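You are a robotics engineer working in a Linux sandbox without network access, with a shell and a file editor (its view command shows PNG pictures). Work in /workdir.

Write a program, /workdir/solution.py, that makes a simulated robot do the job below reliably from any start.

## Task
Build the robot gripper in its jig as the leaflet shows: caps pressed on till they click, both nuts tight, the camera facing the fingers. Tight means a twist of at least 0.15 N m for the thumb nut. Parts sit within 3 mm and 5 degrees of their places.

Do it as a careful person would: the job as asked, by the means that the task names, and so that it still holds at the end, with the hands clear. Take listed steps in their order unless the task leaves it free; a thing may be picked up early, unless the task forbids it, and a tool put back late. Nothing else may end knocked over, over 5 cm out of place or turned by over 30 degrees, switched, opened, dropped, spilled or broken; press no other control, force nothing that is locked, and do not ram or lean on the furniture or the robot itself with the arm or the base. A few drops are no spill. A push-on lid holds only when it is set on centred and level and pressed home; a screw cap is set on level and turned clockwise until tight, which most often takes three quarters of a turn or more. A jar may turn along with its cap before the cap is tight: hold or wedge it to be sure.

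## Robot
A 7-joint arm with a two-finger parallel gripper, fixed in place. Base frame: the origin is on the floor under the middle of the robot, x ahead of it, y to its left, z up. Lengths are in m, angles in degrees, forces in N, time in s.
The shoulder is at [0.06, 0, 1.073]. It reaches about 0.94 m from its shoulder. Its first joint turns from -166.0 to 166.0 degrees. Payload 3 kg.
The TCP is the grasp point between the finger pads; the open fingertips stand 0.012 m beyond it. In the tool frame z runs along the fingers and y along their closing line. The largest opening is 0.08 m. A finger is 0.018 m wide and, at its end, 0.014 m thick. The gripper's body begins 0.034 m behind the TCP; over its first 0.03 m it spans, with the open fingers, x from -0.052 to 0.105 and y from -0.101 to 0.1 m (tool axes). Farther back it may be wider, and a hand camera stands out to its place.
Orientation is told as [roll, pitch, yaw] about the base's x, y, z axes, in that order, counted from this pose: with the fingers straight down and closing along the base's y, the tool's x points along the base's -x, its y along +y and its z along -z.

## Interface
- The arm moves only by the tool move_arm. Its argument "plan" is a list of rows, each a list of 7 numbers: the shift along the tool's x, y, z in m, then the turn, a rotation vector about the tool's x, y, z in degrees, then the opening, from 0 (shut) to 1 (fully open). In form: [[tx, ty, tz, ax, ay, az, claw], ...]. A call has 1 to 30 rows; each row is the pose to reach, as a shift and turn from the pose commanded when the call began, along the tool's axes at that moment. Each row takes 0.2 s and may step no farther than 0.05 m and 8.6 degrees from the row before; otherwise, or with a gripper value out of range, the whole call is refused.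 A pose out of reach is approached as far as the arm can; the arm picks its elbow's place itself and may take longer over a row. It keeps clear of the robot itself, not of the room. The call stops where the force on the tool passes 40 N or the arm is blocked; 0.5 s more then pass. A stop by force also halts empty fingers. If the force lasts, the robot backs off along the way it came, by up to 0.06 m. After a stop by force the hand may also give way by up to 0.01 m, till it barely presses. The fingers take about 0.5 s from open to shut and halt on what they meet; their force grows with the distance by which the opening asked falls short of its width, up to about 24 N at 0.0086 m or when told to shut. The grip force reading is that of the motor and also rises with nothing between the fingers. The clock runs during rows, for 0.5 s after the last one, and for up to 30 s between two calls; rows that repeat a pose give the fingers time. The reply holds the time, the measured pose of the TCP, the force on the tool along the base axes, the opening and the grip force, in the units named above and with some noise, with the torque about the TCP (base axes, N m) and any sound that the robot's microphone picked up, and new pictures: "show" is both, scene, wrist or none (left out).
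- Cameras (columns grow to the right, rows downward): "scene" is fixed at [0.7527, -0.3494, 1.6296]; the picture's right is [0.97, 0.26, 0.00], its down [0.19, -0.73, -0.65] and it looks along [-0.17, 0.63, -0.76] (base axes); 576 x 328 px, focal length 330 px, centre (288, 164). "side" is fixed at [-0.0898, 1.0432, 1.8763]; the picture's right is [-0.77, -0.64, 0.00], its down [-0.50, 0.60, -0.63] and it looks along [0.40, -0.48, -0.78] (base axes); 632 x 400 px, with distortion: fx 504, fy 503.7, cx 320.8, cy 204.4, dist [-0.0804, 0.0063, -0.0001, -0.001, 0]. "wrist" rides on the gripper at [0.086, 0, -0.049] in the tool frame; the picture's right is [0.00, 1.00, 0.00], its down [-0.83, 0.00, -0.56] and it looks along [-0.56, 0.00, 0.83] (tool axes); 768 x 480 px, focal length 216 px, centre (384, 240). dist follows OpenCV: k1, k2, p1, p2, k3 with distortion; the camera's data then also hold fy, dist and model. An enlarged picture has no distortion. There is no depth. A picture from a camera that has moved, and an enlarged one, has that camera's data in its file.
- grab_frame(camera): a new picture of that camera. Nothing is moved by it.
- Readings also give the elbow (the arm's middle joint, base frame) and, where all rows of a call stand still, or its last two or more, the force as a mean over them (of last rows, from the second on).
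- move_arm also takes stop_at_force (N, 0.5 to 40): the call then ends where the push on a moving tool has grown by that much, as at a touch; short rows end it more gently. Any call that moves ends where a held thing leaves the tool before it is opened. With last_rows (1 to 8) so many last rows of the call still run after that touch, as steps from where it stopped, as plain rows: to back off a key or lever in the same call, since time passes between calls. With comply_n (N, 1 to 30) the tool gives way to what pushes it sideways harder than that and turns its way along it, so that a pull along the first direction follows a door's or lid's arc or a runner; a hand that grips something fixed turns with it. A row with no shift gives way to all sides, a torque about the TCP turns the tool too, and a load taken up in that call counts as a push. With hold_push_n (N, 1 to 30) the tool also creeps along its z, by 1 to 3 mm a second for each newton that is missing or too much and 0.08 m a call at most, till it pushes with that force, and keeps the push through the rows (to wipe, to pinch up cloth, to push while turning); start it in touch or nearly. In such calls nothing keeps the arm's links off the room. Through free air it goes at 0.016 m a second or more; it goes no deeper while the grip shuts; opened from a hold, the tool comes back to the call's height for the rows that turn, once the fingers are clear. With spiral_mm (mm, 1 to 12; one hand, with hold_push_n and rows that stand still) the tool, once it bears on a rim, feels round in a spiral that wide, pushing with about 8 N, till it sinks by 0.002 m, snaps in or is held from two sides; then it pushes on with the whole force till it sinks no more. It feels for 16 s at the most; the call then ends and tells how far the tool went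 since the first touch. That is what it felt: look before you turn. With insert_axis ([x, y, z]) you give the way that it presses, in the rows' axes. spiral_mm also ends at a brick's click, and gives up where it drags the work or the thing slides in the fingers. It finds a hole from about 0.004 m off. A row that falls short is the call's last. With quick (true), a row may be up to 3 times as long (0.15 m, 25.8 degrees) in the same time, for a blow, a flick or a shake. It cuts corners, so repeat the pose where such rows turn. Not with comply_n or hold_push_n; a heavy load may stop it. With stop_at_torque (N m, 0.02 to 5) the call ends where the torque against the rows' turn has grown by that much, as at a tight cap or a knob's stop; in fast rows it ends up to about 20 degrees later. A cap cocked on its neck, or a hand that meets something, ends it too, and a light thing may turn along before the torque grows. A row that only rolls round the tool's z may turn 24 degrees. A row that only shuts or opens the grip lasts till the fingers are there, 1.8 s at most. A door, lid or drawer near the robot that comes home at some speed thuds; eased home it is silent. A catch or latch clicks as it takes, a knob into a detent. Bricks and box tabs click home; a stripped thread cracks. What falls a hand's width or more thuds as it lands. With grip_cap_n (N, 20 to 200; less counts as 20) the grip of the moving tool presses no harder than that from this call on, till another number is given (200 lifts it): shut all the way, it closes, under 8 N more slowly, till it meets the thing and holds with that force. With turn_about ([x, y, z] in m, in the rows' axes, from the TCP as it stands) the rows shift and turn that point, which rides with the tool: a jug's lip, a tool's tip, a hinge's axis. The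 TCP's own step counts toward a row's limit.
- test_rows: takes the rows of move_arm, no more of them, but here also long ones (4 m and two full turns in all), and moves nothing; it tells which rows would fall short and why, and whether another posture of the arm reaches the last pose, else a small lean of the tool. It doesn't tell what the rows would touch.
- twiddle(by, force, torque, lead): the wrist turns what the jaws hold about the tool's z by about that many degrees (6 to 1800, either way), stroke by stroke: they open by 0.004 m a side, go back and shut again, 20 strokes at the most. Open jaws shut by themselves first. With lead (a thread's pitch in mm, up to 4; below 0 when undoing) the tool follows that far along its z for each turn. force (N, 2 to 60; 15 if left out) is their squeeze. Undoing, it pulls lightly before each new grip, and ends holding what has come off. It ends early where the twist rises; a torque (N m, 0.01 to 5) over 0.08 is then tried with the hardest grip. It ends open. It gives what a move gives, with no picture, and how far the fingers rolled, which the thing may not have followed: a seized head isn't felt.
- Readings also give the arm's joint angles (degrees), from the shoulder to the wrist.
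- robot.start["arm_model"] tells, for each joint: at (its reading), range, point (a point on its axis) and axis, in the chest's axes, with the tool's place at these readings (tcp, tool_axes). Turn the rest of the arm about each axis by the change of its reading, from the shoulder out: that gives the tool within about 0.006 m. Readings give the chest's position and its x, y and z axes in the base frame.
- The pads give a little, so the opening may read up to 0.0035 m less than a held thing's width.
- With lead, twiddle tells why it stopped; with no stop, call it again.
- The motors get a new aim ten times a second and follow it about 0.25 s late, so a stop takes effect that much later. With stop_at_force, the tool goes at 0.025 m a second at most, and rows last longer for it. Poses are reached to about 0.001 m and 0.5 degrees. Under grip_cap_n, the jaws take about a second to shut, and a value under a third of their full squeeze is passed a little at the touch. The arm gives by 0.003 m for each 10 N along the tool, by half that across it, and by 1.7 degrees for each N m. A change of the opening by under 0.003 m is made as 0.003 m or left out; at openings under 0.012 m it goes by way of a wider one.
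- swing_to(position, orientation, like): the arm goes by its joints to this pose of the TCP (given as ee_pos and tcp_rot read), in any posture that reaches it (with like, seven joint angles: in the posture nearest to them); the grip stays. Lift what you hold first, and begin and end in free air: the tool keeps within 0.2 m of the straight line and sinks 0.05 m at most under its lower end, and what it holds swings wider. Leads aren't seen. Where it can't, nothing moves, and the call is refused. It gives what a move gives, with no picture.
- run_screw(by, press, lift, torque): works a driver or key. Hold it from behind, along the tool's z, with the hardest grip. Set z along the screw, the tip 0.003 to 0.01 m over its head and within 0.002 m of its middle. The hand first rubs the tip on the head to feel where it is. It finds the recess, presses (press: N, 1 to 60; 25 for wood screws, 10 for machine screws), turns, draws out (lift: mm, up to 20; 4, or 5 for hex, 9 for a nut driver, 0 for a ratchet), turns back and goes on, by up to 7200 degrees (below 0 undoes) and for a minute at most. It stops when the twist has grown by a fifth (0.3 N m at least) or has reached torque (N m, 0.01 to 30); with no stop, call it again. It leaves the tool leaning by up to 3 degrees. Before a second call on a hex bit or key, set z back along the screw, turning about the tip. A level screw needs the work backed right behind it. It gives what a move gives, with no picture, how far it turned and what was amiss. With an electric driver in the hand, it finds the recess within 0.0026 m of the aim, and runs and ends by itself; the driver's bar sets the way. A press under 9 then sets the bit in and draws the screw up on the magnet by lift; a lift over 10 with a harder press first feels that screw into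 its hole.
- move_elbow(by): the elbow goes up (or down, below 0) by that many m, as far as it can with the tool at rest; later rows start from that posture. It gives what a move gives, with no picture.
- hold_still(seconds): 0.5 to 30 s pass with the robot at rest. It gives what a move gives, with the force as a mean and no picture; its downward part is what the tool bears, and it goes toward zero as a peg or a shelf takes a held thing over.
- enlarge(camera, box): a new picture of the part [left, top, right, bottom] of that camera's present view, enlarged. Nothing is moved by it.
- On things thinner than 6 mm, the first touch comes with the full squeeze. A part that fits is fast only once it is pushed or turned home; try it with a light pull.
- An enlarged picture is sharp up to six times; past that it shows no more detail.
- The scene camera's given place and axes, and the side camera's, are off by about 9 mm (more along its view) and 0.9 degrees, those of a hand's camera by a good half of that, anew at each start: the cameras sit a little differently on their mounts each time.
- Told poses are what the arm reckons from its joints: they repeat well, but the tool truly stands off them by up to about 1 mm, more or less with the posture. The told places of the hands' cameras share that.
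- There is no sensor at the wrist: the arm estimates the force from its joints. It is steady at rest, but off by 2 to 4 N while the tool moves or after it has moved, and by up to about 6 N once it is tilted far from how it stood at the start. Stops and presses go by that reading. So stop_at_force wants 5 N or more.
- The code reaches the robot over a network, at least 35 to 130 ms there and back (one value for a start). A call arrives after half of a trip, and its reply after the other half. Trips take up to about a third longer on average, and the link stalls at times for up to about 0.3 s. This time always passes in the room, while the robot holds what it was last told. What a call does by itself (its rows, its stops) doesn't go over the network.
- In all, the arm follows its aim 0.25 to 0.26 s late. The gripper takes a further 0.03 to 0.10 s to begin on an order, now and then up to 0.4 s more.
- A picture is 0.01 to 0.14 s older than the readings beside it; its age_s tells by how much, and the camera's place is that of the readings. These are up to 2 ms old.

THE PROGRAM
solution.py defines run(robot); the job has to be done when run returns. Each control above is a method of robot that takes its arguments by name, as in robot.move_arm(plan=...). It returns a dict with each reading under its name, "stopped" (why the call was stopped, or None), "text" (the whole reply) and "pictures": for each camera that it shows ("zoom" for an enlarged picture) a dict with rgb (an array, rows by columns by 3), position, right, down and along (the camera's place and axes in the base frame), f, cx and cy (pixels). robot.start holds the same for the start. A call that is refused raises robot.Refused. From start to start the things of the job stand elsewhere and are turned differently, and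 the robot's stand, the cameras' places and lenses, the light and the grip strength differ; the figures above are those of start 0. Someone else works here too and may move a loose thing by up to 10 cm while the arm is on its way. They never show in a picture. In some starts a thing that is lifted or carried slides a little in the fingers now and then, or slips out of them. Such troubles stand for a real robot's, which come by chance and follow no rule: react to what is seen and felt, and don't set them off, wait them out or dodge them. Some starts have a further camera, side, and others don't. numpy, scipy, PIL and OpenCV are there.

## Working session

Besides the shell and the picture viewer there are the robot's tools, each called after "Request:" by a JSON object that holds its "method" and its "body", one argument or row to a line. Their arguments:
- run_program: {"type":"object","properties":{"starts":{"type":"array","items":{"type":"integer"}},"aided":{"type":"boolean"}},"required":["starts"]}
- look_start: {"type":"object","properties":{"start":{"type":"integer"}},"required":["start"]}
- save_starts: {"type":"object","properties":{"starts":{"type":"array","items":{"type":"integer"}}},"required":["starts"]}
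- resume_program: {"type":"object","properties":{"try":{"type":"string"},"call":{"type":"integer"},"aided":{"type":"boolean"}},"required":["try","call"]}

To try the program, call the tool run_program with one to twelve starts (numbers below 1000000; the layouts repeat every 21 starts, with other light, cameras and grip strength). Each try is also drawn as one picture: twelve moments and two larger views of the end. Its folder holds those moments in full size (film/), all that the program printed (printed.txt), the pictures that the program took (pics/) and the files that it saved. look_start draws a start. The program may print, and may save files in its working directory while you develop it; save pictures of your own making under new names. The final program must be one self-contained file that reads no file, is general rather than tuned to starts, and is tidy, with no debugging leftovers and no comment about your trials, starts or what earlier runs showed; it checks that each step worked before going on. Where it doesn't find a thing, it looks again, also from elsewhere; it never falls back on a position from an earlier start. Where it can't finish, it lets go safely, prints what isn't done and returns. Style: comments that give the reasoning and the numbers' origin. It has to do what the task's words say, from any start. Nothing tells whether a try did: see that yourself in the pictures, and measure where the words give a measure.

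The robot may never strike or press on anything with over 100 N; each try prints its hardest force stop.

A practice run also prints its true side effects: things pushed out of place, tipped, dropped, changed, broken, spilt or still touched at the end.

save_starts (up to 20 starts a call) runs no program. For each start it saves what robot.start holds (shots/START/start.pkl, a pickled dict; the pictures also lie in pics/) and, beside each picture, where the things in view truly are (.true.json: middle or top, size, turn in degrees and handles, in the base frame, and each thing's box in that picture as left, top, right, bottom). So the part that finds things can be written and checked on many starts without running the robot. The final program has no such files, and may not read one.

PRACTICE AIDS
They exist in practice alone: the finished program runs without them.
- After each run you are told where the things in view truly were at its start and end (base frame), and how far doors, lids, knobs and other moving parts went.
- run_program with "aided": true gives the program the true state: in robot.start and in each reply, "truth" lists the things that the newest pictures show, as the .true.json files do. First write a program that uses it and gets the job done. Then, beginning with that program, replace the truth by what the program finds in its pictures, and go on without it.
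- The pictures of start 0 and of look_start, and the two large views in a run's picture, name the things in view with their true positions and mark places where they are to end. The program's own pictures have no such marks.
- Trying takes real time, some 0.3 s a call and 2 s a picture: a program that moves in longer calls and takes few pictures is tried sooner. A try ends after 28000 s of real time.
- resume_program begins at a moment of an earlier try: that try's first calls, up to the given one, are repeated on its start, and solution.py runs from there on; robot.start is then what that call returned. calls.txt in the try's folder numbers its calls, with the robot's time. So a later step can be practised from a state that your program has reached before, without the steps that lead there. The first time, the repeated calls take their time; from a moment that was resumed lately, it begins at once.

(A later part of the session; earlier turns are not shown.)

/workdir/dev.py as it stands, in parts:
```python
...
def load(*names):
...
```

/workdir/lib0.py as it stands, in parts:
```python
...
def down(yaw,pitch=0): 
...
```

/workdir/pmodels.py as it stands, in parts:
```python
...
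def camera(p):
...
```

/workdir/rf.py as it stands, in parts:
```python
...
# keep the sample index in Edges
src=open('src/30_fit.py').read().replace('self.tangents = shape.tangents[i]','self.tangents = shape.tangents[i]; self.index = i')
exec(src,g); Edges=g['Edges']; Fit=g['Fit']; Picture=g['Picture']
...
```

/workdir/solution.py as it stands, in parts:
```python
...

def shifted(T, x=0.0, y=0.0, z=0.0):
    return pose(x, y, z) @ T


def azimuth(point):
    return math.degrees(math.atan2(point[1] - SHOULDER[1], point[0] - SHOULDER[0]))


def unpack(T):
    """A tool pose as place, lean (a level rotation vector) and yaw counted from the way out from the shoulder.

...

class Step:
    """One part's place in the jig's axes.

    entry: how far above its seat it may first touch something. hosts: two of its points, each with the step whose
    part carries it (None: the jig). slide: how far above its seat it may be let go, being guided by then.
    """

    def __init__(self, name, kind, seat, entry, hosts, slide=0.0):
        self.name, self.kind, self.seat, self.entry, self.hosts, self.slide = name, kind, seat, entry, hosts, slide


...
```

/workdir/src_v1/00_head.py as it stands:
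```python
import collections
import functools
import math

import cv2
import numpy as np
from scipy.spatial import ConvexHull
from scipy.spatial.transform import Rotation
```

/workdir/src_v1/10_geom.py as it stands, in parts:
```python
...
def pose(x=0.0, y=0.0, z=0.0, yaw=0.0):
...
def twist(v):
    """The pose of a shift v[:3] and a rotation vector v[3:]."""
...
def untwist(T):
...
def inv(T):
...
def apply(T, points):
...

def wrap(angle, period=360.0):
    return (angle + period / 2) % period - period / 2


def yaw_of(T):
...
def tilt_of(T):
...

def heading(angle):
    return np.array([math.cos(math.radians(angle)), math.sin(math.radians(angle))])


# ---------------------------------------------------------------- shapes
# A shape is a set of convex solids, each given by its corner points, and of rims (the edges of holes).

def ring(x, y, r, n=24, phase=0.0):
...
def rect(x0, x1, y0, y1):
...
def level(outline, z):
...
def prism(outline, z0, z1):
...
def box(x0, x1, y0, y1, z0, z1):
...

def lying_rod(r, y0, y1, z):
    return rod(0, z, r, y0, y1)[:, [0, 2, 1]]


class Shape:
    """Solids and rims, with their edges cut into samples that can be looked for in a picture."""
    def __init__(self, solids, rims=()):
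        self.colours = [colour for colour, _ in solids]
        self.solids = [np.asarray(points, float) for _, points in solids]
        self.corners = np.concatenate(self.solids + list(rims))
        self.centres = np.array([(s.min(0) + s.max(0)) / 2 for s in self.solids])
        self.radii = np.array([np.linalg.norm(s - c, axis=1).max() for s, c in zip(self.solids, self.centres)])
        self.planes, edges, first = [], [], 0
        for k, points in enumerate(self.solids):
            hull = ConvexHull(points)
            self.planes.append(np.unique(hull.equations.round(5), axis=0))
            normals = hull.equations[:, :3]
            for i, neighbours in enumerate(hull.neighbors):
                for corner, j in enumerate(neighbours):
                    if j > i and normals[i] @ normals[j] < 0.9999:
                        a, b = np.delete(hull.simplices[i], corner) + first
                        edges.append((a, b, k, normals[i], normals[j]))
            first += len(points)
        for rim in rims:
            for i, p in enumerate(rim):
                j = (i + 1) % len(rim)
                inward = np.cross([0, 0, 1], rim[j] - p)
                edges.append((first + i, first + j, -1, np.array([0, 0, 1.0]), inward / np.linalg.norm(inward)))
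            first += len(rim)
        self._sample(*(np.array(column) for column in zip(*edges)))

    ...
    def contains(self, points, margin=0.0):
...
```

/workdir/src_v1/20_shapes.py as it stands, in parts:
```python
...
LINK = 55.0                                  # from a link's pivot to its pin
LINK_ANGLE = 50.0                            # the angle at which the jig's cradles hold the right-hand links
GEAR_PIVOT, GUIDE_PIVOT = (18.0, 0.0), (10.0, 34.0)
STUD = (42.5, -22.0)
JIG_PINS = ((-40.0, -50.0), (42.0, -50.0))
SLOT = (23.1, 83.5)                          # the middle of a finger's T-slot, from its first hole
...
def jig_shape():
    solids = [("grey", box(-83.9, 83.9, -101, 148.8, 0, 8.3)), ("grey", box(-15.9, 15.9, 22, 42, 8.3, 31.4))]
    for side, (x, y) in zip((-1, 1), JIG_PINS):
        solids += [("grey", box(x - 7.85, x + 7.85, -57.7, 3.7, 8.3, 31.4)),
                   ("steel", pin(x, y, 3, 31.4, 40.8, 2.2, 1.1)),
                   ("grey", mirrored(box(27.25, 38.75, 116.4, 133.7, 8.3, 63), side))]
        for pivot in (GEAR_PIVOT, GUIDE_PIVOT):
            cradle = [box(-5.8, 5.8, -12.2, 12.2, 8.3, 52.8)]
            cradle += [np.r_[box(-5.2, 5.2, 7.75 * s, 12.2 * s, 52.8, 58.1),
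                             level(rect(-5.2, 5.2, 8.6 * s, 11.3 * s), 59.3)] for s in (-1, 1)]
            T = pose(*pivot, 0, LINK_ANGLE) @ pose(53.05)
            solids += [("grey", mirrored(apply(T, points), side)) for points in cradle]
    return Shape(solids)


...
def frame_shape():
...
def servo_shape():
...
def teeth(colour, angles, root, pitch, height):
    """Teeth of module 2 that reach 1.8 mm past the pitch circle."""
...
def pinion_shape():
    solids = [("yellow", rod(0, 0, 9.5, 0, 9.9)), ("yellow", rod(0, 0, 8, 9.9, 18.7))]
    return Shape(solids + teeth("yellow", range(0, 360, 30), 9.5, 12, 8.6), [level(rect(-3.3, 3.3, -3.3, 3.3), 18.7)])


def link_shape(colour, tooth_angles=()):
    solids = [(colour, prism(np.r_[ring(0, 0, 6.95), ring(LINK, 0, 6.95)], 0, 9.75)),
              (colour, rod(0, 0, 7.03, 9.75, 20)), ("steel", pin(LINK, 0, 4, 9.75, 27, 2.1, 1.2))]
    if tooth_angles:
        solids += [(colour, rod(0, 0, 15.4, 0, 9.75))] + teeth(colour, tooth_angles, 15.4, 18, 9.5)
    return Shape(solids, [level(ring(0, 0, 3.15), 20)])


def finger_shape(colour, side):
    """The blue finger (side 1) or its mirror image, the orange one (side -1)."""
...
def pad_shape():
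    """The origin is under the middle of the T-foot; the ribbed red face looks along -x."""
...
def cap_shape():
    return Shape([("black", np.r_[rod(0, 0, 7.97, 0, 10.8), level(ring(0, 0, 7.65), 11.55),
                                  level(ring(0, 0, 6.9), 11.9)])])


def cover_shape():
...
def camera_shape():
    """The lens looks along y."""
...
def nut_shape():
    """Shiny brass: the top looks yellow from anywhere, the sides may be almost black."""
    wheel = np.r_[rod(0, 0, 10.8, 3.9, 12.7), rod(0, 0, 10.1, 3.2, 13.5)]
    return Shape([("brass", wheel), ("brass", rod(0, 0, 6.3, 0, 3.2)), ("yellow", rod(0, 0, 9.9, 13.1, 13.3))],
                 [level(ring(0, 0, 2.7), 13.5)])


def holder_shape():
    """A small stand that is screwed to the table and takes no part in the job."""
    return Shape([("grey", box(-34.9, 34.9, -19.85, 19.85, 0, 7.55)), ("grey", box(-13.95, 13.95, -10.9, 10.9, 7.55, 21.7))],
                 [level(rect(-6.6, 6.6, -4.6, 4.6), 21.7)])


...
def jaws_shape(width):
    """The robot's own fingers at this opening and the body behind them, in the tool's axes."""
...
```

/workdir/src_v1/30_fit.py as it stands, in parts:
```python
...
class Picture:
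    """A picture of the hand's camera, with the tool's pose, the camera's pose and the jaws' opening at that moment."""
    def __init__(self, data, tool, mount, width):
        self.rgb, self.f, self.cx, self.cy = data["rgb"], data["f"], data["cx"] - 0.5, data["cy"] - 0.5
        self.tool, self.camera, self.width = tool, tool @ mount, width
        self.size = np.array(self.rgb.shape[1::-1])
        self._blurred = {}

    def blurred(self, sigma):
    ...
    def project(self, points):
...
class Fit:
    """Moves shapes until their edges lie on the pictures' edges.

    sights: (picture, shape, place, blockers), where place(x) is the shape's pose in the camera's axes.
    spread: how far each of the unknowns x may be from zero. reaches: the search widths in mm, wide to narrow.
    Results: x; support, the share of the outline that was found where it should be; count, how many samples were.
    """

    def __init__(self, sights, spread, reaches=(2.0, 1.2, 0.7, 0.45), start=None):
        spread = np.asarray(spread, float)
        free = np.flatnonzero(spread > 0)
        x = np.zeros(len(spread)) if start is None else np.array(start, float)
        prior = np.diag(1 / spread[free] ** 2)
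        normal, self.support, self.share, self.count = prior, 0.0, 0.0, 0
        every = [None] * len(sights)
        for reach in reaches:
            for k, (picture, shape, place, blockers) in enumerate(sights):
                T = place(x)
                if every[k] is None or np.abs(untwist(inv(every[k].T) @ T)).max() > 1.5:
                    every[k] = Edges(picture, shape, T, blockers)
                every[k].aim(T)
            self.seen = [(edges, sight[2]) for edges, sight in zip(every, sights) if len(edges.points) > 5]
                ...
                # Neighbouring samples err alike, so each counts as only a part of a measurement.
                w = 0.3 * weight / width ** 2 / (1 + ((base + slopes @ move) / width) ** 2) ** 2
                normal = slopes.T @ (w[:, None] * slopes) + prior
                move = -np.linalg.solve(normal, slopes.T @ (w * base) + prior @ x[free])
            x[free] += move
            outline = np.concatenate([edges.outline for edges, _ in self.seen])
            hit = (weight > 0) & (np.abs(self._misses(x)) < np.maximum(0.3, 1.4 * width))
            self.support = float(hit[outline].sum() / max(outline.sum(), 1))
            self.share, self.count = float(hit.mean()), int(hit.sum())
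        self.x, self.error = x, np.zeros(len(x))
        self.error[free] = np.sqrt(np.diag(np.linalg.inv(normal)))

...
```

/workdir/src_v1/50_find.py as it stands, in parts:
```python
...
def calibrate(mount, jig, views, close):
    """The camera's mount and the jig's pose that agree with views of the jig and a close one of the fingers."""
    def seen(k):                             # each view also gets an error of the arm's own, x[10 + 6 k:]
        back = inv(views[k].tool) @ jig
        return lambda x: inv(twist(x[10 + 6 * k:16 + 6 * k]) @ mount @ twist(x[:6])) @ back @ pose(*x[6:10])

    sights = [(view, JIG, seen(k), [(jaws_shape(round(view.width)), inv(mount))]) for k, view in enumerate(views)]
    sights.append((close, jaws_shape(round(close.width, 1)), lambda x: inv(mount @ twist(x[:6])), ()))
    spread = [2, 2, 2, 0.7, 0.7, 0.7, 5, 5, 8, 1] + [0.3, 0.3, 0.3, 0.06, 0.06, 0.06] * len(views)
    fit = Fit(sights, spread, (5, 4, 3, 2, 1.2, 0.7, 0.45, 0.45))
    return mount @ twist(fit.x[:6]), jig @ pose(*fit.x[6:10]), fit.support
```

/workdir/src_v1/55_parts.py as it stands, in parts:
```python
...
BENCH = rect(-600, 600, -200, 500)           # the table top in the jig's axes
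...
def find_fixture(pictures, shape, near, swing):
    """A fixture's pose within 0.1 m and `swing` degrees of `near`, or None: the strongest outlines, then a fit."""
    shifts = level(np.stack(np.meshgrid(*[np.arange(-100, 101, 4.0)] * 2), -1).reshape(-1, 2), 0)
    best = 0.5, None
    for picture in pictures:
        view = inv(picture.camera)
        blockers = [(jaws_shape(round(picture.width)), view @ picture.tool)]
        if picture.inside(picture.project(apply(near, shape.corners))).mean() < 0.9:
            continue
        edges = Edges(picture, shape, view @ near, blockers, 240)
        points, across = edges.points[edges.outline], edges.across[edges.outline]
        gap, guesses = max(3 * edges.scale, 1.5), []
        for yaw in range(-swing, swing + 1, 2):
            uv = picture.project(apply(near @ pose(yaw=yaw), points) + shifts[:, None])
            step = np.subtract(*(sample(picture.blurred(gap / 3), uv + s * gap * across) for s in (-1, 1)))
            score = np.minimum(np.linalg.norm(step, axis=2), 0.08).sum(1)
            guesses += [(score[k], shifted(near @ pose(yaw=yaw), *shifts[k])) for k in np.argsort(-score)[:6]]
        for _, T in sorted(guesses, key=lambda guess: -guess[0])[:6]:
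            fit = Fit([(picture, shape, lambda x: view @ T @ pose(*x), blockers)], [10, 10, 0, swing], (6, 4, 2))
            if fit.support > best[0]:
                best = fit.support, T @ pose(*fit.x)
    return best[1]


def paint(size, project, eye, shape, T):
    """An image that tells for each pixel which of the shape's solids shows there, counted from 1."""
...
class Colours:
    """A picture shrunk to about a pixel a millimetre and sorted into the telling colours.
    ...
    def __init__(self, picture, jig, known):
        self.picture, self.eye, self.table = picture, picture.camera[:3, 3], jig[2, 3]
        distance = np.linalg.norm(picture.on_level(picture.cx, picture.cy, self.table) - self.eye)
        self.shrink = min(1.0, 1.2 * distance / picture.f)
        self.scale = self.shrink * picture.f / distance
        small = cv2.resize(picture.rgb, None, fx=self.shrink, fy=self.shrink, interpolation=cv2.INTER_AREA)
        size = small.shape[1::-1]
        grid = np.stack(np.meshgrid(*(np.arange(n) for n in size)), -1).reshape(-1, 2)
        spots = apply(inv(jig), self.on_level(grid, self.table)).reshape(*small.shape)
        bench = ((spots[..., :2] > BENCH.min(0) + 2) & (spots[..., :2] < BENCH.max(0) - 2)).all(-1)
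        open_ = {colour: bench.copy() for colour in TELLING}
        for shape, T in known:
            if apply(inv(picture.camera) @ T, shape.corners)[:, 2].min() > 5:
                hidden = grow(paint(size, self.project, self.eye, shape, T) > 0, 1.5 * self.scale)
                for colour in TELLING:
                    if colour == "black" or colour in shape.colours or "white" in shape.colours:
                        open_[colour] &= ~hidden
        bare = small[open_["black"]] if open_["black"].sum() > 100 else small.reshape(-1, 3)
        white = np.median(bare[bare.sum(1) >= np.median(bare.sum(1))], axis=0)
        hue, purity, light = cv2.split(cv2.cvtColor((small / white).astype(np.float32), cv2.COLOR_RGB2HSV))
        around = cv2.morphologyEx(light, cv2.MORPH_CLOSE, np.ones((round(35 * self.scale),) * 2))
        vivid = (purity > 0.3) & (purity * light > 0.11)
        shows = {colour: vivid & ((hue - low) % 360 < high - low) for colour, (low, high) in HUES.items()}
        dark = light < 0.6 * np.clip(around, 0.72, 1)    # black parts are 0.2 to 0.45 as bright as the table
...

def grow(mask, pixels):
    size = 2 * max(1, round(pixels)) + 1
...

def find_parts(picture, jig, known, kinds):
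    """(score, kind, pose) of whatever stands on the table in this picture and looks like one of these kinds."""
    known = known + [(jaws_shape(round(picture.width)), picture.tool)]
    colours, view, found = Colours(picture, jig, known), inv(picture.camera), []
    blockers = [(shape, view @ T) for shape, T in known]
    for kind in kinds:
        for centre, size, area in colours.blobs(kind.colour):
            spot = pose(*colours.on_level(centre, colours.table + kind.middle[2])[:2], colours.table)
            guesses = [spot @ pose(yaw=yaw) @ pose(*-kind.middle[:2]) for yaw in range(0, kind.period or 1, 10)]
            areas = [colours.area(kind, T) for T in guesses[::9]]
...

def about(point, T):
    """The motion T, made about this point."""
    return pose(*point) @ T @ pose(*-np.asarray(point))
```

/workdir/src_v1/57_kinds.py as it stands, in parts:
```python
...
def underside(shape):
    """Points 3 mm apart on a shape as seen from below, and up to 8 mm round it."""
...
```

```bash
cd /workdir; python - <<'EOF'
import re
def sub(path, old, new, n=1):
    s=open(path).read(); assert s.count(old)>=1, (path, old); open(path,'w').write(s.replace(old,new) if n==0 else s.replace(old,new,n))
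sub('src/00_head.py','import functools\n','import functools\nimport itertools\n')
sub('src/00_head.py','from scipy.spatial import ConvexHull\n','from scipy.sparse import coo_matrix, csgraph\nfrom scipy.spatial import ConvexHull\n')
sub('src/10_geom.py','''def wrap(angle''','''def shifted(T, x=0.0, y=0.0, z=0.0):
    return pose(x, y, z) @ T


def about(point, T):
    """The motion T, made about this point."""
    return pose(*point) @ T @ pose(*-np.asarray(point))


def wrap(angle''')
sub('src/10_geom.py','''def heading(angle):''','''def lean_of(T):
    """The level rotation vector that takes the vertical to the z axis of T."""
    axis = np.cross([0, 0, 1], T[:3, 2])
    return axis / max(np.linalg.norm(axis), 1e-9) * tilt_of(T)


def heading(angle):''')
sub('src/10_geom.py','''                edges.append((first + i, first + j, -1, np.array([0, 0, 1.0]), inward / np.linalg.norm(inward)))''',
'''                face = np.array([0, 0, 1.0 if p[2] > 0 else -1.0])
                edges.append((first + i, first + j, -1, face, inward / np.linalg.norm(inward)))''')
sub('src/10_geom.py','''# A shape is a set of convex solids, each given by its corner points, and of rims (the edges of holes).''',
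'''# A shape is a set of convex solids, each given by its corner points, and of rims: the edges of holes, in a top
# face or, at height 0, in the underside.''')
sub('src/10_geom.py','''def lying_rod(''','''def bore(x, y, r, *heights):
    return [level(ring(x, y, r), z) for z in heights]


def lying_rod(''')
sub('src/20_shapes.py','solids = [("grey", box(-83.9, 83.9, -101, 148.8, 0, 8.3)),','solids = [("plate", prism(PLATE, 0, 8.3)),')
sub('src/20_shapes.py','JIG_PINS = (','PLATE = rect(-83.9, 83.9, -101, 148.8)       # the jig\'s base\nJIG_PINS = (')
sub('src/20_shapes.py','''    return Shape(solids + teeth("yellow", range(0, 360, 30), 9.5, 12, 8.6), [level(rect(-3.3, 3.3, -3.3, 3.3), 18.7)])''',
'''    holes = [level(rect(-3.3, 3.3, -3.3, 3.3), z) for z in (0, 18.7)]
    return Shape(solids + teeth("yellow", range(0, 360, 30), 9.5, 12, 8.6), holes)''')
sub('src/20_shapes.py','[level(ring(0, 0, 3.15), 20)]','bore(0, 0, 3.15, 0, 20)')
sub('src/20_shapes.py','''level(ring(0, 0, 6.9), 11.9)])])''','''level(ring(0, 0, 6.9), 11.9)])], bore(0, 0, 4.3, 0))''')
sub('src/20_shapes.py','[level(ring(0, 0, 2.7), 13.5)]','bore(0, 0, 2.7, 0, 13.5)')
sub('src/20_shapes.py','''    return Shape([("grey", box(-34.9, 34.9, -19.85, 19.85, 0, 7.55)), ("grey", box(-13.95, 13.95, -10.9, 10.9, 7.55, 21.7))],
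                 [level(rect(-6.6, 6.6, -4.6, 4.6), 21.7)])''','''    solids = [box(-34.9, 34.9, -19.85, 19.85, 0, 7.55), box(-13.95, 13.95, -10.9, 10.9, 7.55, 21.7)]
    return Shape([("grey", points) for points in solids], [level(rect(-6.6, 6.6, -4.6, 4.6), 21.7)])''')
sub('src/30_fit.py','''    Results: x; support, the share of the outline that was found where it should be; count, how many samples were.
''','''    Results: x; support, the share of the outline that was found where it should be; share and count, the same
    for all edges; evidence, by how many the samples that were found outnumber those that weren't.
''')
sub('src/30_fit.py','normal, self.support, self.share, self.count = prior, 0.0, 0.0, 0','normal, self.support, self.share, self.count, self.evidence = prior, 0.0, 0.0, 0, -np.inf')
sub('src/30_fit.py','self.share, self.count = float(hit.mean()), int(hit.sum())','self.share, self.count, self.evidence = float(hit.mean()), int(hit.sum()), int(hit.sum() - (~hit).sum())')
sub('src/55_parts.py','''

def about(point, T):
    """The motion T, made about this point."""
    return pose(*point) @ T @ pose(*-np.asarray(point))
''','')
EOF
cat > src/40_arm.py <<'EOF'
# ---------------------------------------------------------------- the arm and its camera

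DOWN = np.diag([-1.0, 1, -1, 1])             # fingers straight down, the camera on the -x side
SHOULDER = np.array([60.0, 0, 1073])
TIP = 11.8                                   # from the TCP to the fingertips, found by touching the table
TOUCH = 6                                    # N; the force reading wanders by up to 4 N on the move


def tool_pose(x, y, z, yaw, pitch=0.0):
    """With a positive pitch the camera's side of the hand is raised."""
    return pose(x, y, z, yaw) @ twist([0, 0, 0, 0, pitch, 0]) @ DOWN


def azimuth(point):
    return math.degrees(math.atan2(point[1] - SHOULDER[1], point[0] - SHOULDER[0]))


def unpack(T):
    """A tool pose as place, lean (a level rotation vector) and yaw counted from the way out from the shoulder.

    The last joint has its dead sector near -135 degrees, so the yaw runs from there and no blend crosses it.
    """
    lean = lean_of(T @ DOWN)
    yaw = yaw_of(twist([0, 0, 0, *-lean]) @ T @ DOWN) - azimuth(T[:3, 3])
    return np.r_[T[:3, 3], lean[:2], wrap(yaw - 45) + 45]


def pack(v):
    return twist([*v[:5], 0]) @ pose(yaw=v[5] + azimuth(v)) @ DOWN


def between(A, B, step=44.0, turn=7.5, via=()):
    """Poses from A to B, at most `step` mm and about `turn` degrees apart, over the points `via` of the ground plan."""
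    a, b = unpack(A), unpack(B)
    plan = np.array([a[:2], *via, b[:2]])
    along = np.r_[0, np.cumsum(np.linalg.norm(np.diff(plan, axis=0), axis=1) + 1e-6)]
    angle = np.linalg.norm(b[3:5] - a[3:5]) + abs(b[5] + azimuth(b) - a[5] - azimuth(a))
    n = max(1, math.ceil(math.hypot(along[-1], b[2] - a[2]) / step), math.ceil(angle / turn))
    path = np.linspace(a, b, n + 1)
    path[:, :2] = np.transpose([np.interp(np.linspace(0, along[-1], n + 1), along, axis) for axis in plan.T])
    return [pack(v) for v in path[1:]]


def told_pose(data):
    T = np.eye(4)
    u, _, vt = np.linalg.svd(np.stack([data["right"], data["down"], data["along"]], 1))
    T[:3, :3], T[:3, 3] = u @ vt, 1000 * np.asarray(data["position"])
    return T


class Arm:
    """Moves the tool to poses in the base frame and takes pictures with the hand's camera."""

    def __init__(self, robot):
        self.robot, self.sounds = robot, []
        self.read(robot.start)
        self.opening = min(self.width, 80.0)
        self.lens = robot.start["pictures"]["wrist"]
        self.told_mount = inv(self.T) @ told_pose(self.lens)
        self.mount = self.told_mount

    def read(self, reply):
        self.T = np.eye(4)
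        self.T[:3, :3] = Rotation.from_euler("xyz", reply["tcp_rot"], degrees=True).as_matrix() @ DOWN[:3, :3]
        self.T[:3, 3] = 1000 * np.asarray(reply["ee_pos"])
        self.width, self.last_joint = 1000 * reply["width"], reply["joint angles"][6]
        self.stopped = reply.get("stopped") or ""
        if reply.get("heard"):
            self.sounds.append(str(reply["heard"]))

    def follow(self, poses, **options):
        """Goes through these poses. False if the arm was stopped or fell short.

        Rows count from the measured pose, which takes out the arm's standing error.
        """
        poses = list(poses)
        while poses:
            rows, last = [], self.T
            while poses and len(rows) < 22:              # 22 rows turn by less than half a turn
                step = untwist(inv(last) @ poses[0])
                pieces = math.ceil(max(np.linalg.norm(step[:3]) / 47, np.linalg.norm(step[3:]) / 8))   # a row's limits
                last = last @ twist(step / pieces) if pieces > 1 else poses.pop(0)
                row = untwist(inv(self.T) @ last)
                rows.append([float(v) for v in (*(row[:3] / 1000), *row[3:], self.opening / 80)])
            self.read(self.robot.move_arm(plan=rows, **options))
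            miss = untwist(inv(self.T) @ last)
            if self.stopped or np.linalg.norm(miss[:3]) > 10 or np.linalg.norm(miss[3:]) > 5:
                return False
        return True

    def go(self, T, step=44.0):
        """A plain move through free air. The last pose is repeated so that the arm is at rest for a picture."""
        return self.follow(between(self.T, T, step) + [T, T])

    def feel(self, T, step, force):
        """A slow move, `step` mm a row, that ends at a push of this many N. False if it did."""
        return self.follow(between(self.T, T, step, step) + [T], stop_at_force=force)

    def grip(self, opening):
        self.opening = float(np.clip(opening, 0, 80))
        self.follow([self.T])

    def look(self, points=None):
        """A picture that is enlarged as far as it can be with all these points in it."""
        whole = Picture(self.lens, self.T, self.mount, self.width)
        low, high = np.zeros(2), whole.size
        if points is not None:
            uv = np.clip(whole.project(points), low, high)
            low, high = uv.min(0), uv.max(0)
        half = whole.size / 2 * np.clip(((high - low) / whole.size).max(), 1 / 6, 1)    # sharp up to six times
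        middle = np.clip((low + high) / 2, half, whole.size - half)
        reply = self.robot.enlarge(camera="wrist", box=[float(v) for v in (*(middle - half), *(middle + half))])
        return Picture(reply["pictures"]["zoom"], self.T, self.mount, self.width)


EOF
tail -5 src/55_parts.py | cat -A | tail -4; grep -h "heard" runs/021_start4/log.txt | cut -c1-330 | head -3
```

```text
                found.append((colours.match(kind, T, 0)[0] * fit.support, kind, T))$
    return found$
$
$
[199 517]     move_arm 16 {'stop_at_force': 26} t393 [474.5 413.2 821.4] [-0.2 -0.1 75.2] F [-4.4 -1.9 24.9] w14.9 g44 J [-77 -54 118 114  62  53 -68]  {'heard': 'snap'}
[216 573]     move_arm 16 {'stop_at_force': 26} t426 [492.9 443.3 821.4] [-0.1 -3.6 75.3] F [-5.7 -5.4 19.6] w14.8 g44 J [-82 -55 122 109  64  52 -67]  {'heard': 'snap'}
[234 626]     move_arm 15 {'stop_at_force': 26} t461 [398.7 485.8 821.8] [ 0.4 -0.5 84.6] F [-4.2 -2.5 26.2] w14.9 g44 J [-70 -51 122 113  59  51 -66]  {'heard': 'snap'}
```

```bash
cd /workdir; cat > src/57_kinds.py <<'EOF'
# ---------------------------------------------------------------- the parts and the leaflet's steps

# A hold: its middle in the part's axes, how far the fingertips go past that, the ways along which the jaws can
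# close, the width between them, how much worse it is than the part's best hold, and how far aside the jaws may be.
Hold = collections.namedtuple("Hold", "middle depth closings width cost leeway", defaults=(0, 3))


def across(*angles):
    return tuple((*heading(angle + flip), 0.0) for angle in angles for flip in (0, 180))


ALONG_X, ALONG_Y, ALONG_Z, ANY_WAY = across(0), across(90), ((0, 0, 1), (0, 0, -1)), across(*range(0, 180, 10))


class Kind:
    """A sort of part: its shape, the colour to find it by, the turn after which it is the same, and its holds.

    twins: turns after which it looks nearly the same, and which only a close picture tells apart.
    """

    def __init__(self, name, shape, colour, period, holds, twins=()):
        self.name, self.shape, self.colour, self.period, self.twins = name, shape, colour, period, twins
        self.holds = [Hold(*hold) for hold in holds]
        plan = paint((300, 300), lambda points: points[:, :2] + 150, (0, 0, 1e4), shape, np.eye(4))
        rows, columns = np.nonzero((np.array(["", *shape.colours]) == colour)[plan])
        height = np.mean([c[2] for c, shade in zip(shape.centres, shape.colours) if shade == colour])
        self.middle = np.array([columns.mean() - 150, rows.mean() - 150, height])     # of what has that colour
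        self.area, self.radius = len(rows), np.linalg.norm(shape.corners - self.middle, axis=1).max()
        lattice = np.mgrid[-90:90:6, -90:110:6, 1:60:6].reshape(3, -1).T
        self.body = np.r_[shape.corners, shape.points[::6], lattice[shape.contains(lattice)]]


def link_kind(name, colour, tooth_angles=()):
    holds = [((0, 0, 15), 3.8, ANY_WAY, 14), ((36, 0, 5), 3.2, ALONG_Y, 14, 1), ((36, 0, 4.9), 6, ALONG_Z, 9.75, 3)]
    if not tooth_angles:
        holds.append(((LINK / 2, 0, 5), 3.2, ALONG_X, LINK + 14, 4))
    return Kind(name, link_shape(colour, tooth_angles), colour, 360, holds)


def finger_kind(colour, side):
    root, middle, tip = (5 * side, 21, 5), (14.6 * side, 50, 5), (21.5 * side, SLOT[1], 10)
    holds = [(root, 3.2, across(-13.2 * side), 16), (middle, 3.2, across(-22.5 * side), 16, 0.5),
             (tip, 4, ALONG_X, 15.8, 3), (tip, 4, ALONG_Y, 34, 3), (middle, 6, ALONG_Z, 10, 3)]
    return Kind(colour + " finger", finger_shape(colour, side), colour, 360, holds)


# The cheapest holds are those that leave the fingers room at the seat; the others serve for parts that have fallen.
FRAME = Kind("frame", frame_shape(), "black", 360,       # across two pins near its middle, or by its block
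             [((0, 0, 32), 8, ALONG_X, 41), ((0, -55, 23), 6, ALONG_X, 31.2, 4),
              ((14, 17, 32), 8, across(103.2), 40, 3), ((-14, 17, 32), 8, across(76.8), 40, 3)])
SERVO = Kind("servo", servo_shape(), "black", 360,       # a stud stands beside its seat, so the first hold is offset
             [((0, -9, 34), 3.5, ALONG_X, 39.6, 1, 0), ((0, 0, 34), 3.5, ALONG_X, 39.6),
              ((0, 0, 30), 8, ALONG_Y, 19.7), ((0, 0, 27.75), 5.5, ALONG_X, 51.6, 1)], [180])
PINION = Kind("pinion", pinion_shape(), "yellow", 90,
              [((0, 0, 14.5), 3.3, ANY_WAY, 16), ((0, 0, 4.3), 2.6, ANY_WAY, 27.2, 3)], [30, 60])
ORANGE_LINK = link_kind("orange gear link", "orange", range(50, 311, 20))
BLUE_LINK = link_kind("blue gear link", "blue", range(40, 321, 20))
GUIDE = link_kind("guide link", "green")
ORANGE_FINGER, BLUE_FINGER = finger_kind("orange", -1), finger_kind("blue", 1)
CAP = Kind("cap", cap_shape(), "black", 0, [((0, 0, 6), 3.8, ANY_WAY, 16)])
PAD = Kind("pad", pad_shape(), "red", 360,
           [((-5.6, 0, 15), 3.5, ALONG_X, 16.2), ((-10, 0, 15), 3.5, ALONG_Y, 31.4, 1),
            ((-5.6, 0, 11), 7, ALONG_X, 16.2, 2), ((-10, 0, 11), 4, ALONG_Y, 31.4, 3), ((0, 0, 13), 3, ALONG_Y, 18, 3)])
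COVER = Kind("cover", cover_shape(), "black", 360,
             [((0, 17, 13), 4.8, ALONG_X, 25.6), ((0, 17, 13), 4.8, ALONG_Y, 17.7, 0.5)])
NUT = Kind("nut", nut_shape(), "yellow", 0, [((0, 0, 8.3), 3.8, ANY_WAY, 21.6)])
CAMERA = Kind("camera", camera_shape(), "teal", 360,
              [((0, 0, 24), 7, ALONG_X, 29.9), ((0, 2.9, 24), 7, ALONG_Y, 23.8, 1.5)], [180])

# A step: a part and its seat in the jig's axes. entry: how far above the seat it may first touch something.
# hosts: two of its points, each with the step whose part carries that point (None: the jig). slide: how far above
# its seat it may be let go, being guided by then. catch: how far above its seat it stops till it is pressed or turned.
class Step:
    def __init__(self, name, kind, seat, entry, hosts, slide=0.0, catch=0.0):
        self.name, self.kind, self.seat, self.entry = name, kind, seat, entry
        self.hosts, self.slide, self.catch = hosts, slide, catch


def on(host):
    return [((0, 0, 0), host), ((20, 0, 0), host)]


def leaflet():
    """The steps in the leaflet's order. Its last step has the nuts and the camera: the nuts need the room first."""
    frame = Step("frame", FRAME, pose(z=31.4), 9.4, on(None), 3)
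    servo = Step("servo", SERVO, frame.seat @ pose(8, -30, -18.2), 26.5, on(frame), 8)
    pinion = Step("pinion", PINION, servo.seat @ pose(10, 0, 40.3), 9.8, on(servo), 2)
    gears, guides, fingers, caps, pads = [], [], [], [], []
    for side, word, gear_kind, kind in ((1, "right", ORANGE_LINK, ORANGE_FINGER), (-1, "left", BLUE_LINK, BLUE_FINGER)):
        gear, guide = (Step(f"{word} {name} link", link, pose(side * x, y, 52.8, 90 - side * (90 - LINK_ANGLE)), 27.6,
                            [((0, 0, 0), frame), ((LINK, 0, 0), None)], 3)
                       for name, link, (x, y) in (("gear", gear_kind, GEAR_PIVOT), ("guide", GUIDE, GUIDE_PIVOT)))
        finger = Step(f"{word} finger", kind, pose(*apply(gear.seat, (LINK, 0, 9.75))), 17.3,
                      [((0, 0, 0), gear), ((-8 * side, 34, 0), guide)], 3)
        gears, guides, fingers = gears + [gear], guides + [guide], fingers + [finger]
        caps += [Step(f"cap of the {link.name}", CAP, link.seat @ pose(LINK, 0, 20), 7, on(link), catch=1.7)
                 for link in (gear, guide)]
        pads += [Step(f"{word} pad", PAD, finger.seat @ pose(-side * SLOT[0], SLOT[1], 3.2, 90 - 90 * side), 13.9,
                      on(finger), 5)]
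    cover = Step("cover", COVER, frame.seat @ pose(z=42), 17, on(frame), 2)
    nuts = [Step(f"{word} nut", NUT, cover.seat @ pose(side * STUD[0], STUD[1], 5.9), 11.1, on(frame), catch=5.4)
            for side, word in ((1, "right"), (-1, "left"))]
    camera = Step("camera", CAMERA, cover.seat @ pose(0, 17, 8), 11.9, on(cover))
    return [frame, servo, pinion, *gears, *guides, *fingers, *caps, *pads, cover, *nuts, camera]


STEPS = leaflet()


EOF
python - <<'EOF'
p='/workdir/src/57_kinds.py'; s=open(p).read()
old=s[s.index("# A step: a part and its seat"):s.index("    def __init__(self, name, kind, seat, entry")]
new='''
class Step:
    """A part and its seat in the jig's axes.

    entry: how far above its seat it may first touch something. hosts: two of its points, each with the step whose
    part carries it (None: the jig). slide: how far above its seat it may be let go, being guided by then.
    catch: how far above its seat it stops until it is pressed or screwed down.
    """

'''
open(p,'w').write(s.replace(old,new))
EOF
python -c "
from dev import *
g=load('00','10','20','30','40','50','55','57')
for k in dict.fromkeys(s.kind for s in g['STEPS']): print(k.name,len(k.body),k.area,k.radius.round(1),k.middle)"
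```

```text
frame 2729 9202 71.1 [ -0.02 -12.96  13.6 ]
servo 479 1040 35.4 [-0.47  0.   28.38]
pinion 691 473 15.8 [0.03 0.03 5.06]
orange gear link 991 1592 49.5 [13.55 -0.04  5.36]
blue gear link 1005 1606 49.5 [13.53 -0.01  5.33]
guide link 633 938 37.8 [25.48 -0.01  9.88]
orange finger 492 1841 57.6 [-12.4   46.11   7.66]
blue finger 492 1841 57.7 [12.36 46.1   7.66]
cap 306 225 9.9 [0.   0.   5.95]
pad 478 246 18.7 [-10.5   0.   10. ]
cover 569 513 76.8 [ 0.   17.   12.88]
nut 495 349 14.6 [ 0.   0.  13.2]
camera 902 568 24.8 [ 0.   -0.27 23.98]
```

```bash
cd /workdir; cat > src/60_plan.py <<'EOF'
# ---------------------------------------------------------------- planning holds and ways

class Relief:
    """The height of whatever stands on the bench, grown sideways by margin, in cells of half a millimetre."""

    def __init__(self, jig, things, margin=0.0):
        self.jig, self.to_cells = jig, np.diag([2.0, 2, 1, 1]) @ pose(*(100 - BENCH.min(0))) @ inv(jig)
        self.heights = np.zeros((2 * (np.ptp(BENCH, axis=0) + 200)).astype(int)[::-1], np.float32)
        self.heights[:max(0, round(2 * (95 - margin)))] = -200          # before the table's edge there is air
        solids = [apply(self.to_cells @ T, solid) for shape, T in things for solid in shape.solids]
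        for solid in sorted(solids, key=lambda solid: solid[:, 2].max()):
            outline, top = cv2.convexHull((16 * solid[:, :2]).astype(np.int32)), float(solid[:, 2].max())
            cv2.fillConvexPoly(self.heights, outline, top, shift=4)
            if margin:
                cv2.polylines(self.heights, [outline], True, top, round(4 * margin), shift=4)

    def depths(self, T, points):
        """How deep each of these points, at pose T, is under the relief."""
        cells = apply(self.to_cells @ T, points)
        index = np.clip(np.rint(cells[..., :2]).astype(int), 0, np.array(self.heights.shape[::-1]) - 1)
        return self.heights[index[..., 1], index[..., 0]] - cells[..., 2]

    def rise(self, T, points):
        """How far these points, at pose T, have to be raised to be clear of everything (below 0: they are)."""
        return float(self.depths(T, points).max())

    def route(self, start, end, radius):
        """Points of the ground plan over which a load of this radius can be carried low.

        Should it slip, it then falls only a little way and on the open table, not into the jig or over the edge.
        """
        heights = np.maximum(self.heights[::20, ::20], 0)
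        index = np.arange(heights.size).reshape(heights.shape)
        spots = apply(inv(self.to_cells), level(20 * np.c_[index.ravel() % len(index.T), index.ravel() // len(index.T)], 0))
        plan = apply(inv(self.jig), spots)[:, :2]
        lift = np.maximum(swell(heights, radius / 10), swell(heights, 9) - 46)      # the body is 46 mm over the tips
        on_jig = ((plan > PLATE.min(0) - 20) & (plan < PLATE.max(0) + 20)).all(1)
        beyond = np.maximum(BENCH[0, 1] + 50 - plan[:, 1], np.linalg.norm(spots[:, :2] - SHOULDER[:2], axis=1) - 740)
        cost = 1 + lift.ravel() / 15 + 6 * on_jig + np.maximum(beyond, 0) / 4
        a, b = (np.concatenate([part.ravel() for part in parts]) for parts in (
            (index[:-1], index[:, :-1], index[:-1, :-1], index[:-1, 1:]),
            (index[1:], index[:, 1:], index[1:, 1:], index[1:, :-1])))
        graph = coo_matrix(((cost[a] + cost[b]) * np.linalg.norm(plan[a] - plan[b], axis=1), (a, b)), (cost.size,) * 2)
        first, last = (np.linalg.norm(spots[:, :2] - point[:2], axis=1).argmin() for point in (start, end))
        onward, path = csgraph.dijkstra(graph, False, last, True)[1], [first]
        while path[-1] != last:
            path.append(onward[path[-1]])
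        return [spots[path[k:k + 5], :2].mean(0) for k in range(len(path) - 4)]


def skin(x0, x1, y0, y1, z, spacing, filled=True):
    """Points on a level rectangle, or only on its rim."""
    axes = [np.linspace(a, b, math.ceil((b - a) / spacing) + 1) for a, b in ((x0, x1), (y0, y1))]
    grid = np.stack(np.meshgrid(*axes), -1).reshape(-1, 2)
    return level(grid if filled else grid[np.isin(grid[:, 0], (x0, x1)) | np.isin(grid[:, 1], (y0, y1))], z)


@functools.lru_cache(maxsize=256)
def hand_points(narrowest, widest, margin):
    """Points of what the hand sweeps between two openings, in the tool's axes, grown sideways by margin.

    Felt against the jig's posts, a finger is 14.7 mm thick over its last 15 mm and then swells by 0.57 mm a mm.
    """
    points = []
    for height in (0, 3, 7, 11, 15, 18, 21, 24, 27, 30, 34, 38):
        half, thick = 8.8 + 0.04 * height + margin, 14.7 + 0.57 * max(height - 15, 0) + margin
        finger = skin(-half, half, narrowest / 2, widest / 2 + thick, TIP + 0.7 - height, 2.5, height == 0)
        points += [finger, finger * (1, -1, 1)]
    m = 2 + margin
    points += [skin(-22 - m, 22 + m, -102 - m, 102 + m, -32, 3.3),             # body
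               skin(-33 - m, 33 + m, -104 - m, 104 + m, -43, 4, False),
               skin(-55 - m, 105 + m, -104 - m, 104 + m, -75, 12, False),
               skin(-52 - m, -20, -22 - m, 22 + m, -38, 4),                    # cable box
               skin(20, 68, -16 - m, 16 + m, -46, 4), skin(66 - m, 105 + m, -16 - m, 16 + m, -31, 4)]      # camera
    points += [level(ring(0, 0, 65 + m), z) for z in (-110, -150, -200)]       # wrist
    return np.concatenate(points)


def in_reach(T):
    """The arm's links span 0.719 m to the wrist, which is 0.207 m behind the TCP and 0.088 m to the side."""
    flange = T[:3, 3] - 207 * T[:3, 2] - SHOULDER
    along = flange @ T[:3, 2]
    span = math.hypot(along, math.sqrt(max(flange @ flange - along ** 2, 0)) - 88)
    return span < 709 and -98 < unpack(T)[5] < 188       # the last joint ends at about -105 and 195 degrees


def way(relief, start, end, points, clearance, via=None):
    """Poses from start to end: straight up, across with this clearance under these points of the tool, and down.

    Over the points `via` it follows the relief closely; a straight way doesn't come down again before its end.
    """
    path = [start] + between(start, end, clearance / 3, 2.5, via or ())
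    if len(path) < 4:                        # hardly a move: the relief's own margin covers it
        return between(start, end, clearance / 2) + [end] * 2
    along = np.r_[0, np.cumsum([max(np.linalg.norm(b[:2, 3] - a[:2, 3]), 4) for a, b in zip(path, path[1:])])]
    need = np.array([T[2, 3] + relief.rise(T, points) + clearance for T in path])
    need[[0, -1]] = np.maximum(need[[0, -1]], (start[2, 3], end[2, 3]))
    z = (need - np.maximum(np.abs(along[:, None] - along) - clearance, 0)).max(1)    # rises early, at 45 degrees
    if not via:
        z = np.minimum(np.maximum.accumulate(z), np.maximum.accumulate(z[::-1])[::-1])
    over = [shifted(T, z=height - T[2, 3]) for T, height in zip(path, z)]
    up, down = between(start, over[0], clearance), between(over[-1], end, clearance / 2)
    # The arm follows a quarter of a second late; a repeated pose keeps it from cutting a corner.
    return up + over[:1] + over[3::3] + over[-1:] * 2 + down + [end] * 2


EOF
cat > src/65_grasp.py <<'EOF'
# A grasp: the hold, the tool's pose in the part's axes, the way back from there, its cost, the opening that it comes
# with and, if it suits the part's seat, the turn of the part in that seat.
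Grasp = collections.namedtuple("Grasp", "hold tool back cost opening turn", defaults=(0, None))
CHANCE = np.random.default_rng(0)


@functools.lru_cache(maxsize=64)
def grasps(kind, up=(0.0, 0.0, 1.0), pitches=(0, 15, -15, 30, -30, 45)):
    """All ways of putting the tool on the holds of a part in whose axes `up` points up.

    The hand can set a part down with up to 45 degrees of pitch, so for a fallen part it leans toward the part's top.
    """
    out = []
    for hold in kind.holds:
        depths = [(hold.depth, 0)] if up[2] > 0.98 else [(hold.depth + 2.5, 0), (hold.depth, 0.5), (hold.depth / 2, 2)]
        for closing in hold.closings:
            lean = math.degrees(math.asin(min(abs(np.dot(closing, up)), 1)))
            if lean > 25:
                continue
            axes, side = pose(*hold.middle), np.cross(closing, up) / np.linalg.norm(np.cross(closing, up))
            axes[:3, :3] = np.transpose([side, closing, np.cross(side, closing)])
            for pitch, (depth, shy), aside in itertools.product(pitches, depths, {0, -hold.leeway, hold.leeway}):
                # A pitched fingertip meets the part with its low corner, so that corner goes toward the middle.
                corner = math.copysign(8.8, pitch)
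                tool = axes @ tool_pose(corner * (1 - abs(pitch) / 45) + aside, 0, -depth, 0, pitch) @ pose(corner, 0, -TIP)
                cost = hold.cost + shy + abs(pitch) / 8 + 0.7 * abs(aside) + lean / 5
                out.append(Grasp(hold, tool, axes[:3, 2], cost + max(tilt_of(tool @ DOWN) - 47, 0) / 3))
    return out


# The gap between each finger and the part, the room kept round the fingers, and the cost of having no more.
ROOMS = ((5.0, 5.0, 0.0), (4.0, 2.5, 0.6), (3.0, 1.5, 1.4), (2.2, 0.9, 3.0))


def roomiest(relief, T, width, slide=0.0, own=None):
    """(cost, opening, rise) of the roomiest way to stand at T with open jaws, raised by `slide` at most; or None.

    own: the shape of the part between the jaws and the tool's pose in its axes, if that has to be missed too.
    """
    if not in_reach(T):
        return None
    options = []
    for gap, margin, cost in ROOMS:
        points = hand_points(width + 2.4, width + 2 * gap, margin)
        rise = max(relief.rise(T, points), 0.0)
        if rise <= slide and not (own and own[0].contains(apply(own[1], points[points[:, 2] > -40]), 0.3).any()):
            options.append((cost + 0.5 * rise + abs(unpack(T)[5] - 30) / 150, width + 2 * gap, rise))
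            if rise == 0:
                break
    return min(options, default=None)


def suited_grasps(relief, step):
    """The upright grasps that leave the hand room at a step's seat."""
    out, rooms, seat = [], {}, relief.jig @ step.seat
    for grasp in grasps(step.kind, pitches=(0,)):
        options = []
        for yaw in range(0, 360, step.kind.period or 10):
            T = seat @ pose(yaw=yaw) @ grasp.tool
            key = grasp.hold, tuple(np.rint(T[:2].ravel() * 20))
            if key not in rooms:
                rooms[key] = roomiest(relief, T, grasp.hold.width, step.slide)
            if rooms[key]:
                options.append((rooms[key][0], yaw))
        if options:
            out.append(grasp._replace(cost=grasp.cost + min(options)[0], turn=pose(yaw=min(options)[1])))
    return out


def best_grasp(relief, kind, T, options, doubt=0.0):
    """The best of these grasps for a part at pose T, with its opening and whole cost; None if none has room.

    doubt: a random cost of up to so much on each, so that a grasp that has failed isn't chosen again and again.
    """
    best = None
    for cost, grasp in sorted(((grasp.cost + doubt * CHANCE.random(), grasp) for grasp in options), key=lambda o: o[0]):
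        if best and cost >= best.cost:
            break
        room = roomiest(relief, T @ grasp.tool, grasp.hold.width, own=(kind.shape, grasp.tool))
        if room and (not best or cost + room[0] < best.cost):
            best = grasp._replace(opening=room[1], cost=cost + room[0])
    return best


def resting_place(jig, things, kind, tool, width, here, suited):
    """(pose, opening, drop) for setting down a part, held at `tool` in its axes, so that it is better to take anew.

    It is stood upright if the hand can turn it so far (at the table's edge, where the camera can hang below the
    top), else as nearly so as may be; a part that is upside down gets there by way of its side.
    """
    relief, lean = Relief(jig, things), lean_of(tool @ DOWN)
    angle = float(np.linalg.norm(lean))
    spots = apply(jig, level(np.mgrid[-510:511:30, -170:191:20].reshape(2, -1).T, 0))
    spots = spots[np.abs(np.linalg.norm(spots[:, :2] - SHOULDER[:2], axis=1) - 590) < 160]
    distances = np.linalg.norm(spots[:, :2] - here[:2], axis=1)
    for tumble in (0, 70, 80, 90, angle) if angle > 40 else (0,):
        if abs(angle - tumble) > 56:
            continue
        stance = twist([0, 0, 0, *(-lean * tumble / max(angle, 1))])
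        heights = apply(stance, kind.shape.corners)[:, 2]
        stance = shifted(stance, *-apply(stance, kind.middle)[:2], -heights.min())
        room = max(15, np.ptp(heights)) if tumble else 15                # to fall over in
        again = grasps(kind, tuple(stance[2, :3].round(3))) if tumble else sorted(suited, key=lambda g: g.cost)[:80]
        free, best = Relief(jig, things, room), None
        for k, yaw in itertools.product(np.argsort(distances), range(0, 360, 20)):
            if best and distances[k] / 100 > best[0] - min(grasp.cost for grasp in again) - 0.5:
                break
            T = pose(*spots[k], yaw) @ stance
            edge = apply(inv(jig) @ T, kind.shape.corners)[:, 1].min() - BENCH[0, 1]
            if edge < room or free.rise(T, kind.body[::3]) > 0.5:
                continue
            down = roomiest(relief, T @ tool, width, 6 if kind.middle[2] < 20 else 1)    # tall parts bear no drop
            grasp = down and best_grasp(relief, kind, T, again)
            if grasp:
                cost = down[0] + grasp.cost + distances[k] / 100 + max(60 - edge, 0) / 30
                if not best or cost < best[0]:
                    best = cost, T, *down[1:]
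        if best:
            return best[1:]
    return None


EOF
python - <<'EOF'
p='/workdir/src/55_parts.py'; s=open(p).read()
old=s[s.index("def grow(mask, pixels):"):s.index("def find_parts(")]
new='''def swell(image, pixels):
    size = 2 * max(1, round(pixels)) + 1
    return cv2.dilate(image, cv2.getStructuringElement(cv2.MORPH_ELLIPSE, (size, size)))


def grow(mask, pixels):
    return swell(mask.astype(np.uint8), pixels) > 0


def on_plate(jig, point):
    plan = apply(inv(jig), point)[:2]
    return bool(((plan > PLATE.min(0)) & (plan < PLATE.max(0))).all())


'''
s=s.replace(old,new)
s=s.replace('''                hidden = grow(paint(size, self.project, self.eye, shape, T) > 0, 1.5 * self.scale)
''','''                covers = np.array([False] + [colour != "plate" for colour in shape.colours])
                hidden = grow(covers[paint(size, self.project, self.eye, shape, T)], 1.5 * self.scale)
''')
s=s.replace('''            guesses = [spot @ pose(yaw=yaw)''','''            if on_plate(jig, spot[:3, 3]):
                continue
            guesses = [spot @ pose(yaw=yaw)''')
s=s.replace('''    """(score, kind, pose) of whatever stands on the table in this picture and looks like one of these kinds."""
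    known = known + [(jaws_shape(round(picture.width)), picture.tool)]
    colours, view, found = Colours(picture, jig, known), inv(picture.camera), []
    blockers = [(shape, view @ T) for shape, T in known]
''','''    """(score, kind, pose) of whatever stands on the table in this picture and looks like one of these kinds."""
    colours, view, blockers, found = Colours(picture, jig, known), inv(picture.camera), picture.blockers(known), []
''')
s=s.replace("        for shape, T in known:\n            if apply(inv(picture.camera) @ T","        for shape, T in known + [picture.jaws]:\n            if apply(inv(picture.camera) @ T")
s=s.replace('''        view = inv(picture.camera)
        blockers = [(jaws_shape(round(picture.width)), view @ picture.tool)]
''','''        view, blockers = inv(picture.camera), picture.blockers([])
''')
open(p,'w').write(s)
p='/workdir/src/30_fit.py'; s=open(p).read()
s=s.replace('''        self._blurred = {}
''','''        self.jaws = jaws_shape(round(width)), tool
        self._blurred = {}

    def blockers(self, things):
        """These things, each a shape and its pose, and the robot's own fingers, in the camera's axes."""
        return [(shape, inv(self.camera) @ T) for shape, T in things + [self.jaws]]
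''',1)
open(p,'w').write(s)
p='/workdir/src/50_find.py'; s=open(p).read()
s=s.replace("seen(k), [(jaws_shape(round(view.width)), inv(mount))]) for k","seen(k), [(view.jaws[0], inv(mount))]) for k")
open(p,'w').write(s)
EOF
grep -n "paint(" src/*.py | head
```

```text
src/55_parts.py:33:def paint(size, project, eye, shape, T):
src/55_parts.py:63:                hidden = grow(covers[paint(size, self.project, self.eye, shape, T)], 1.5 * self.scale)
src/55_parts.py:93:        which = paint((300, 300), lambda points: self.project(points) + shift, self.eye, kind.shape, T)
src/55_parts.py:102:        which = paint(size, lambda points: self.project(points) - corner, self.eye, kind.shape, T)
src/57_kinds.py:24:        plan = paint((300, 300), lambda points: points[:, :2] + 150, (0, 0, 1e4), shape, np.eye(4))
```

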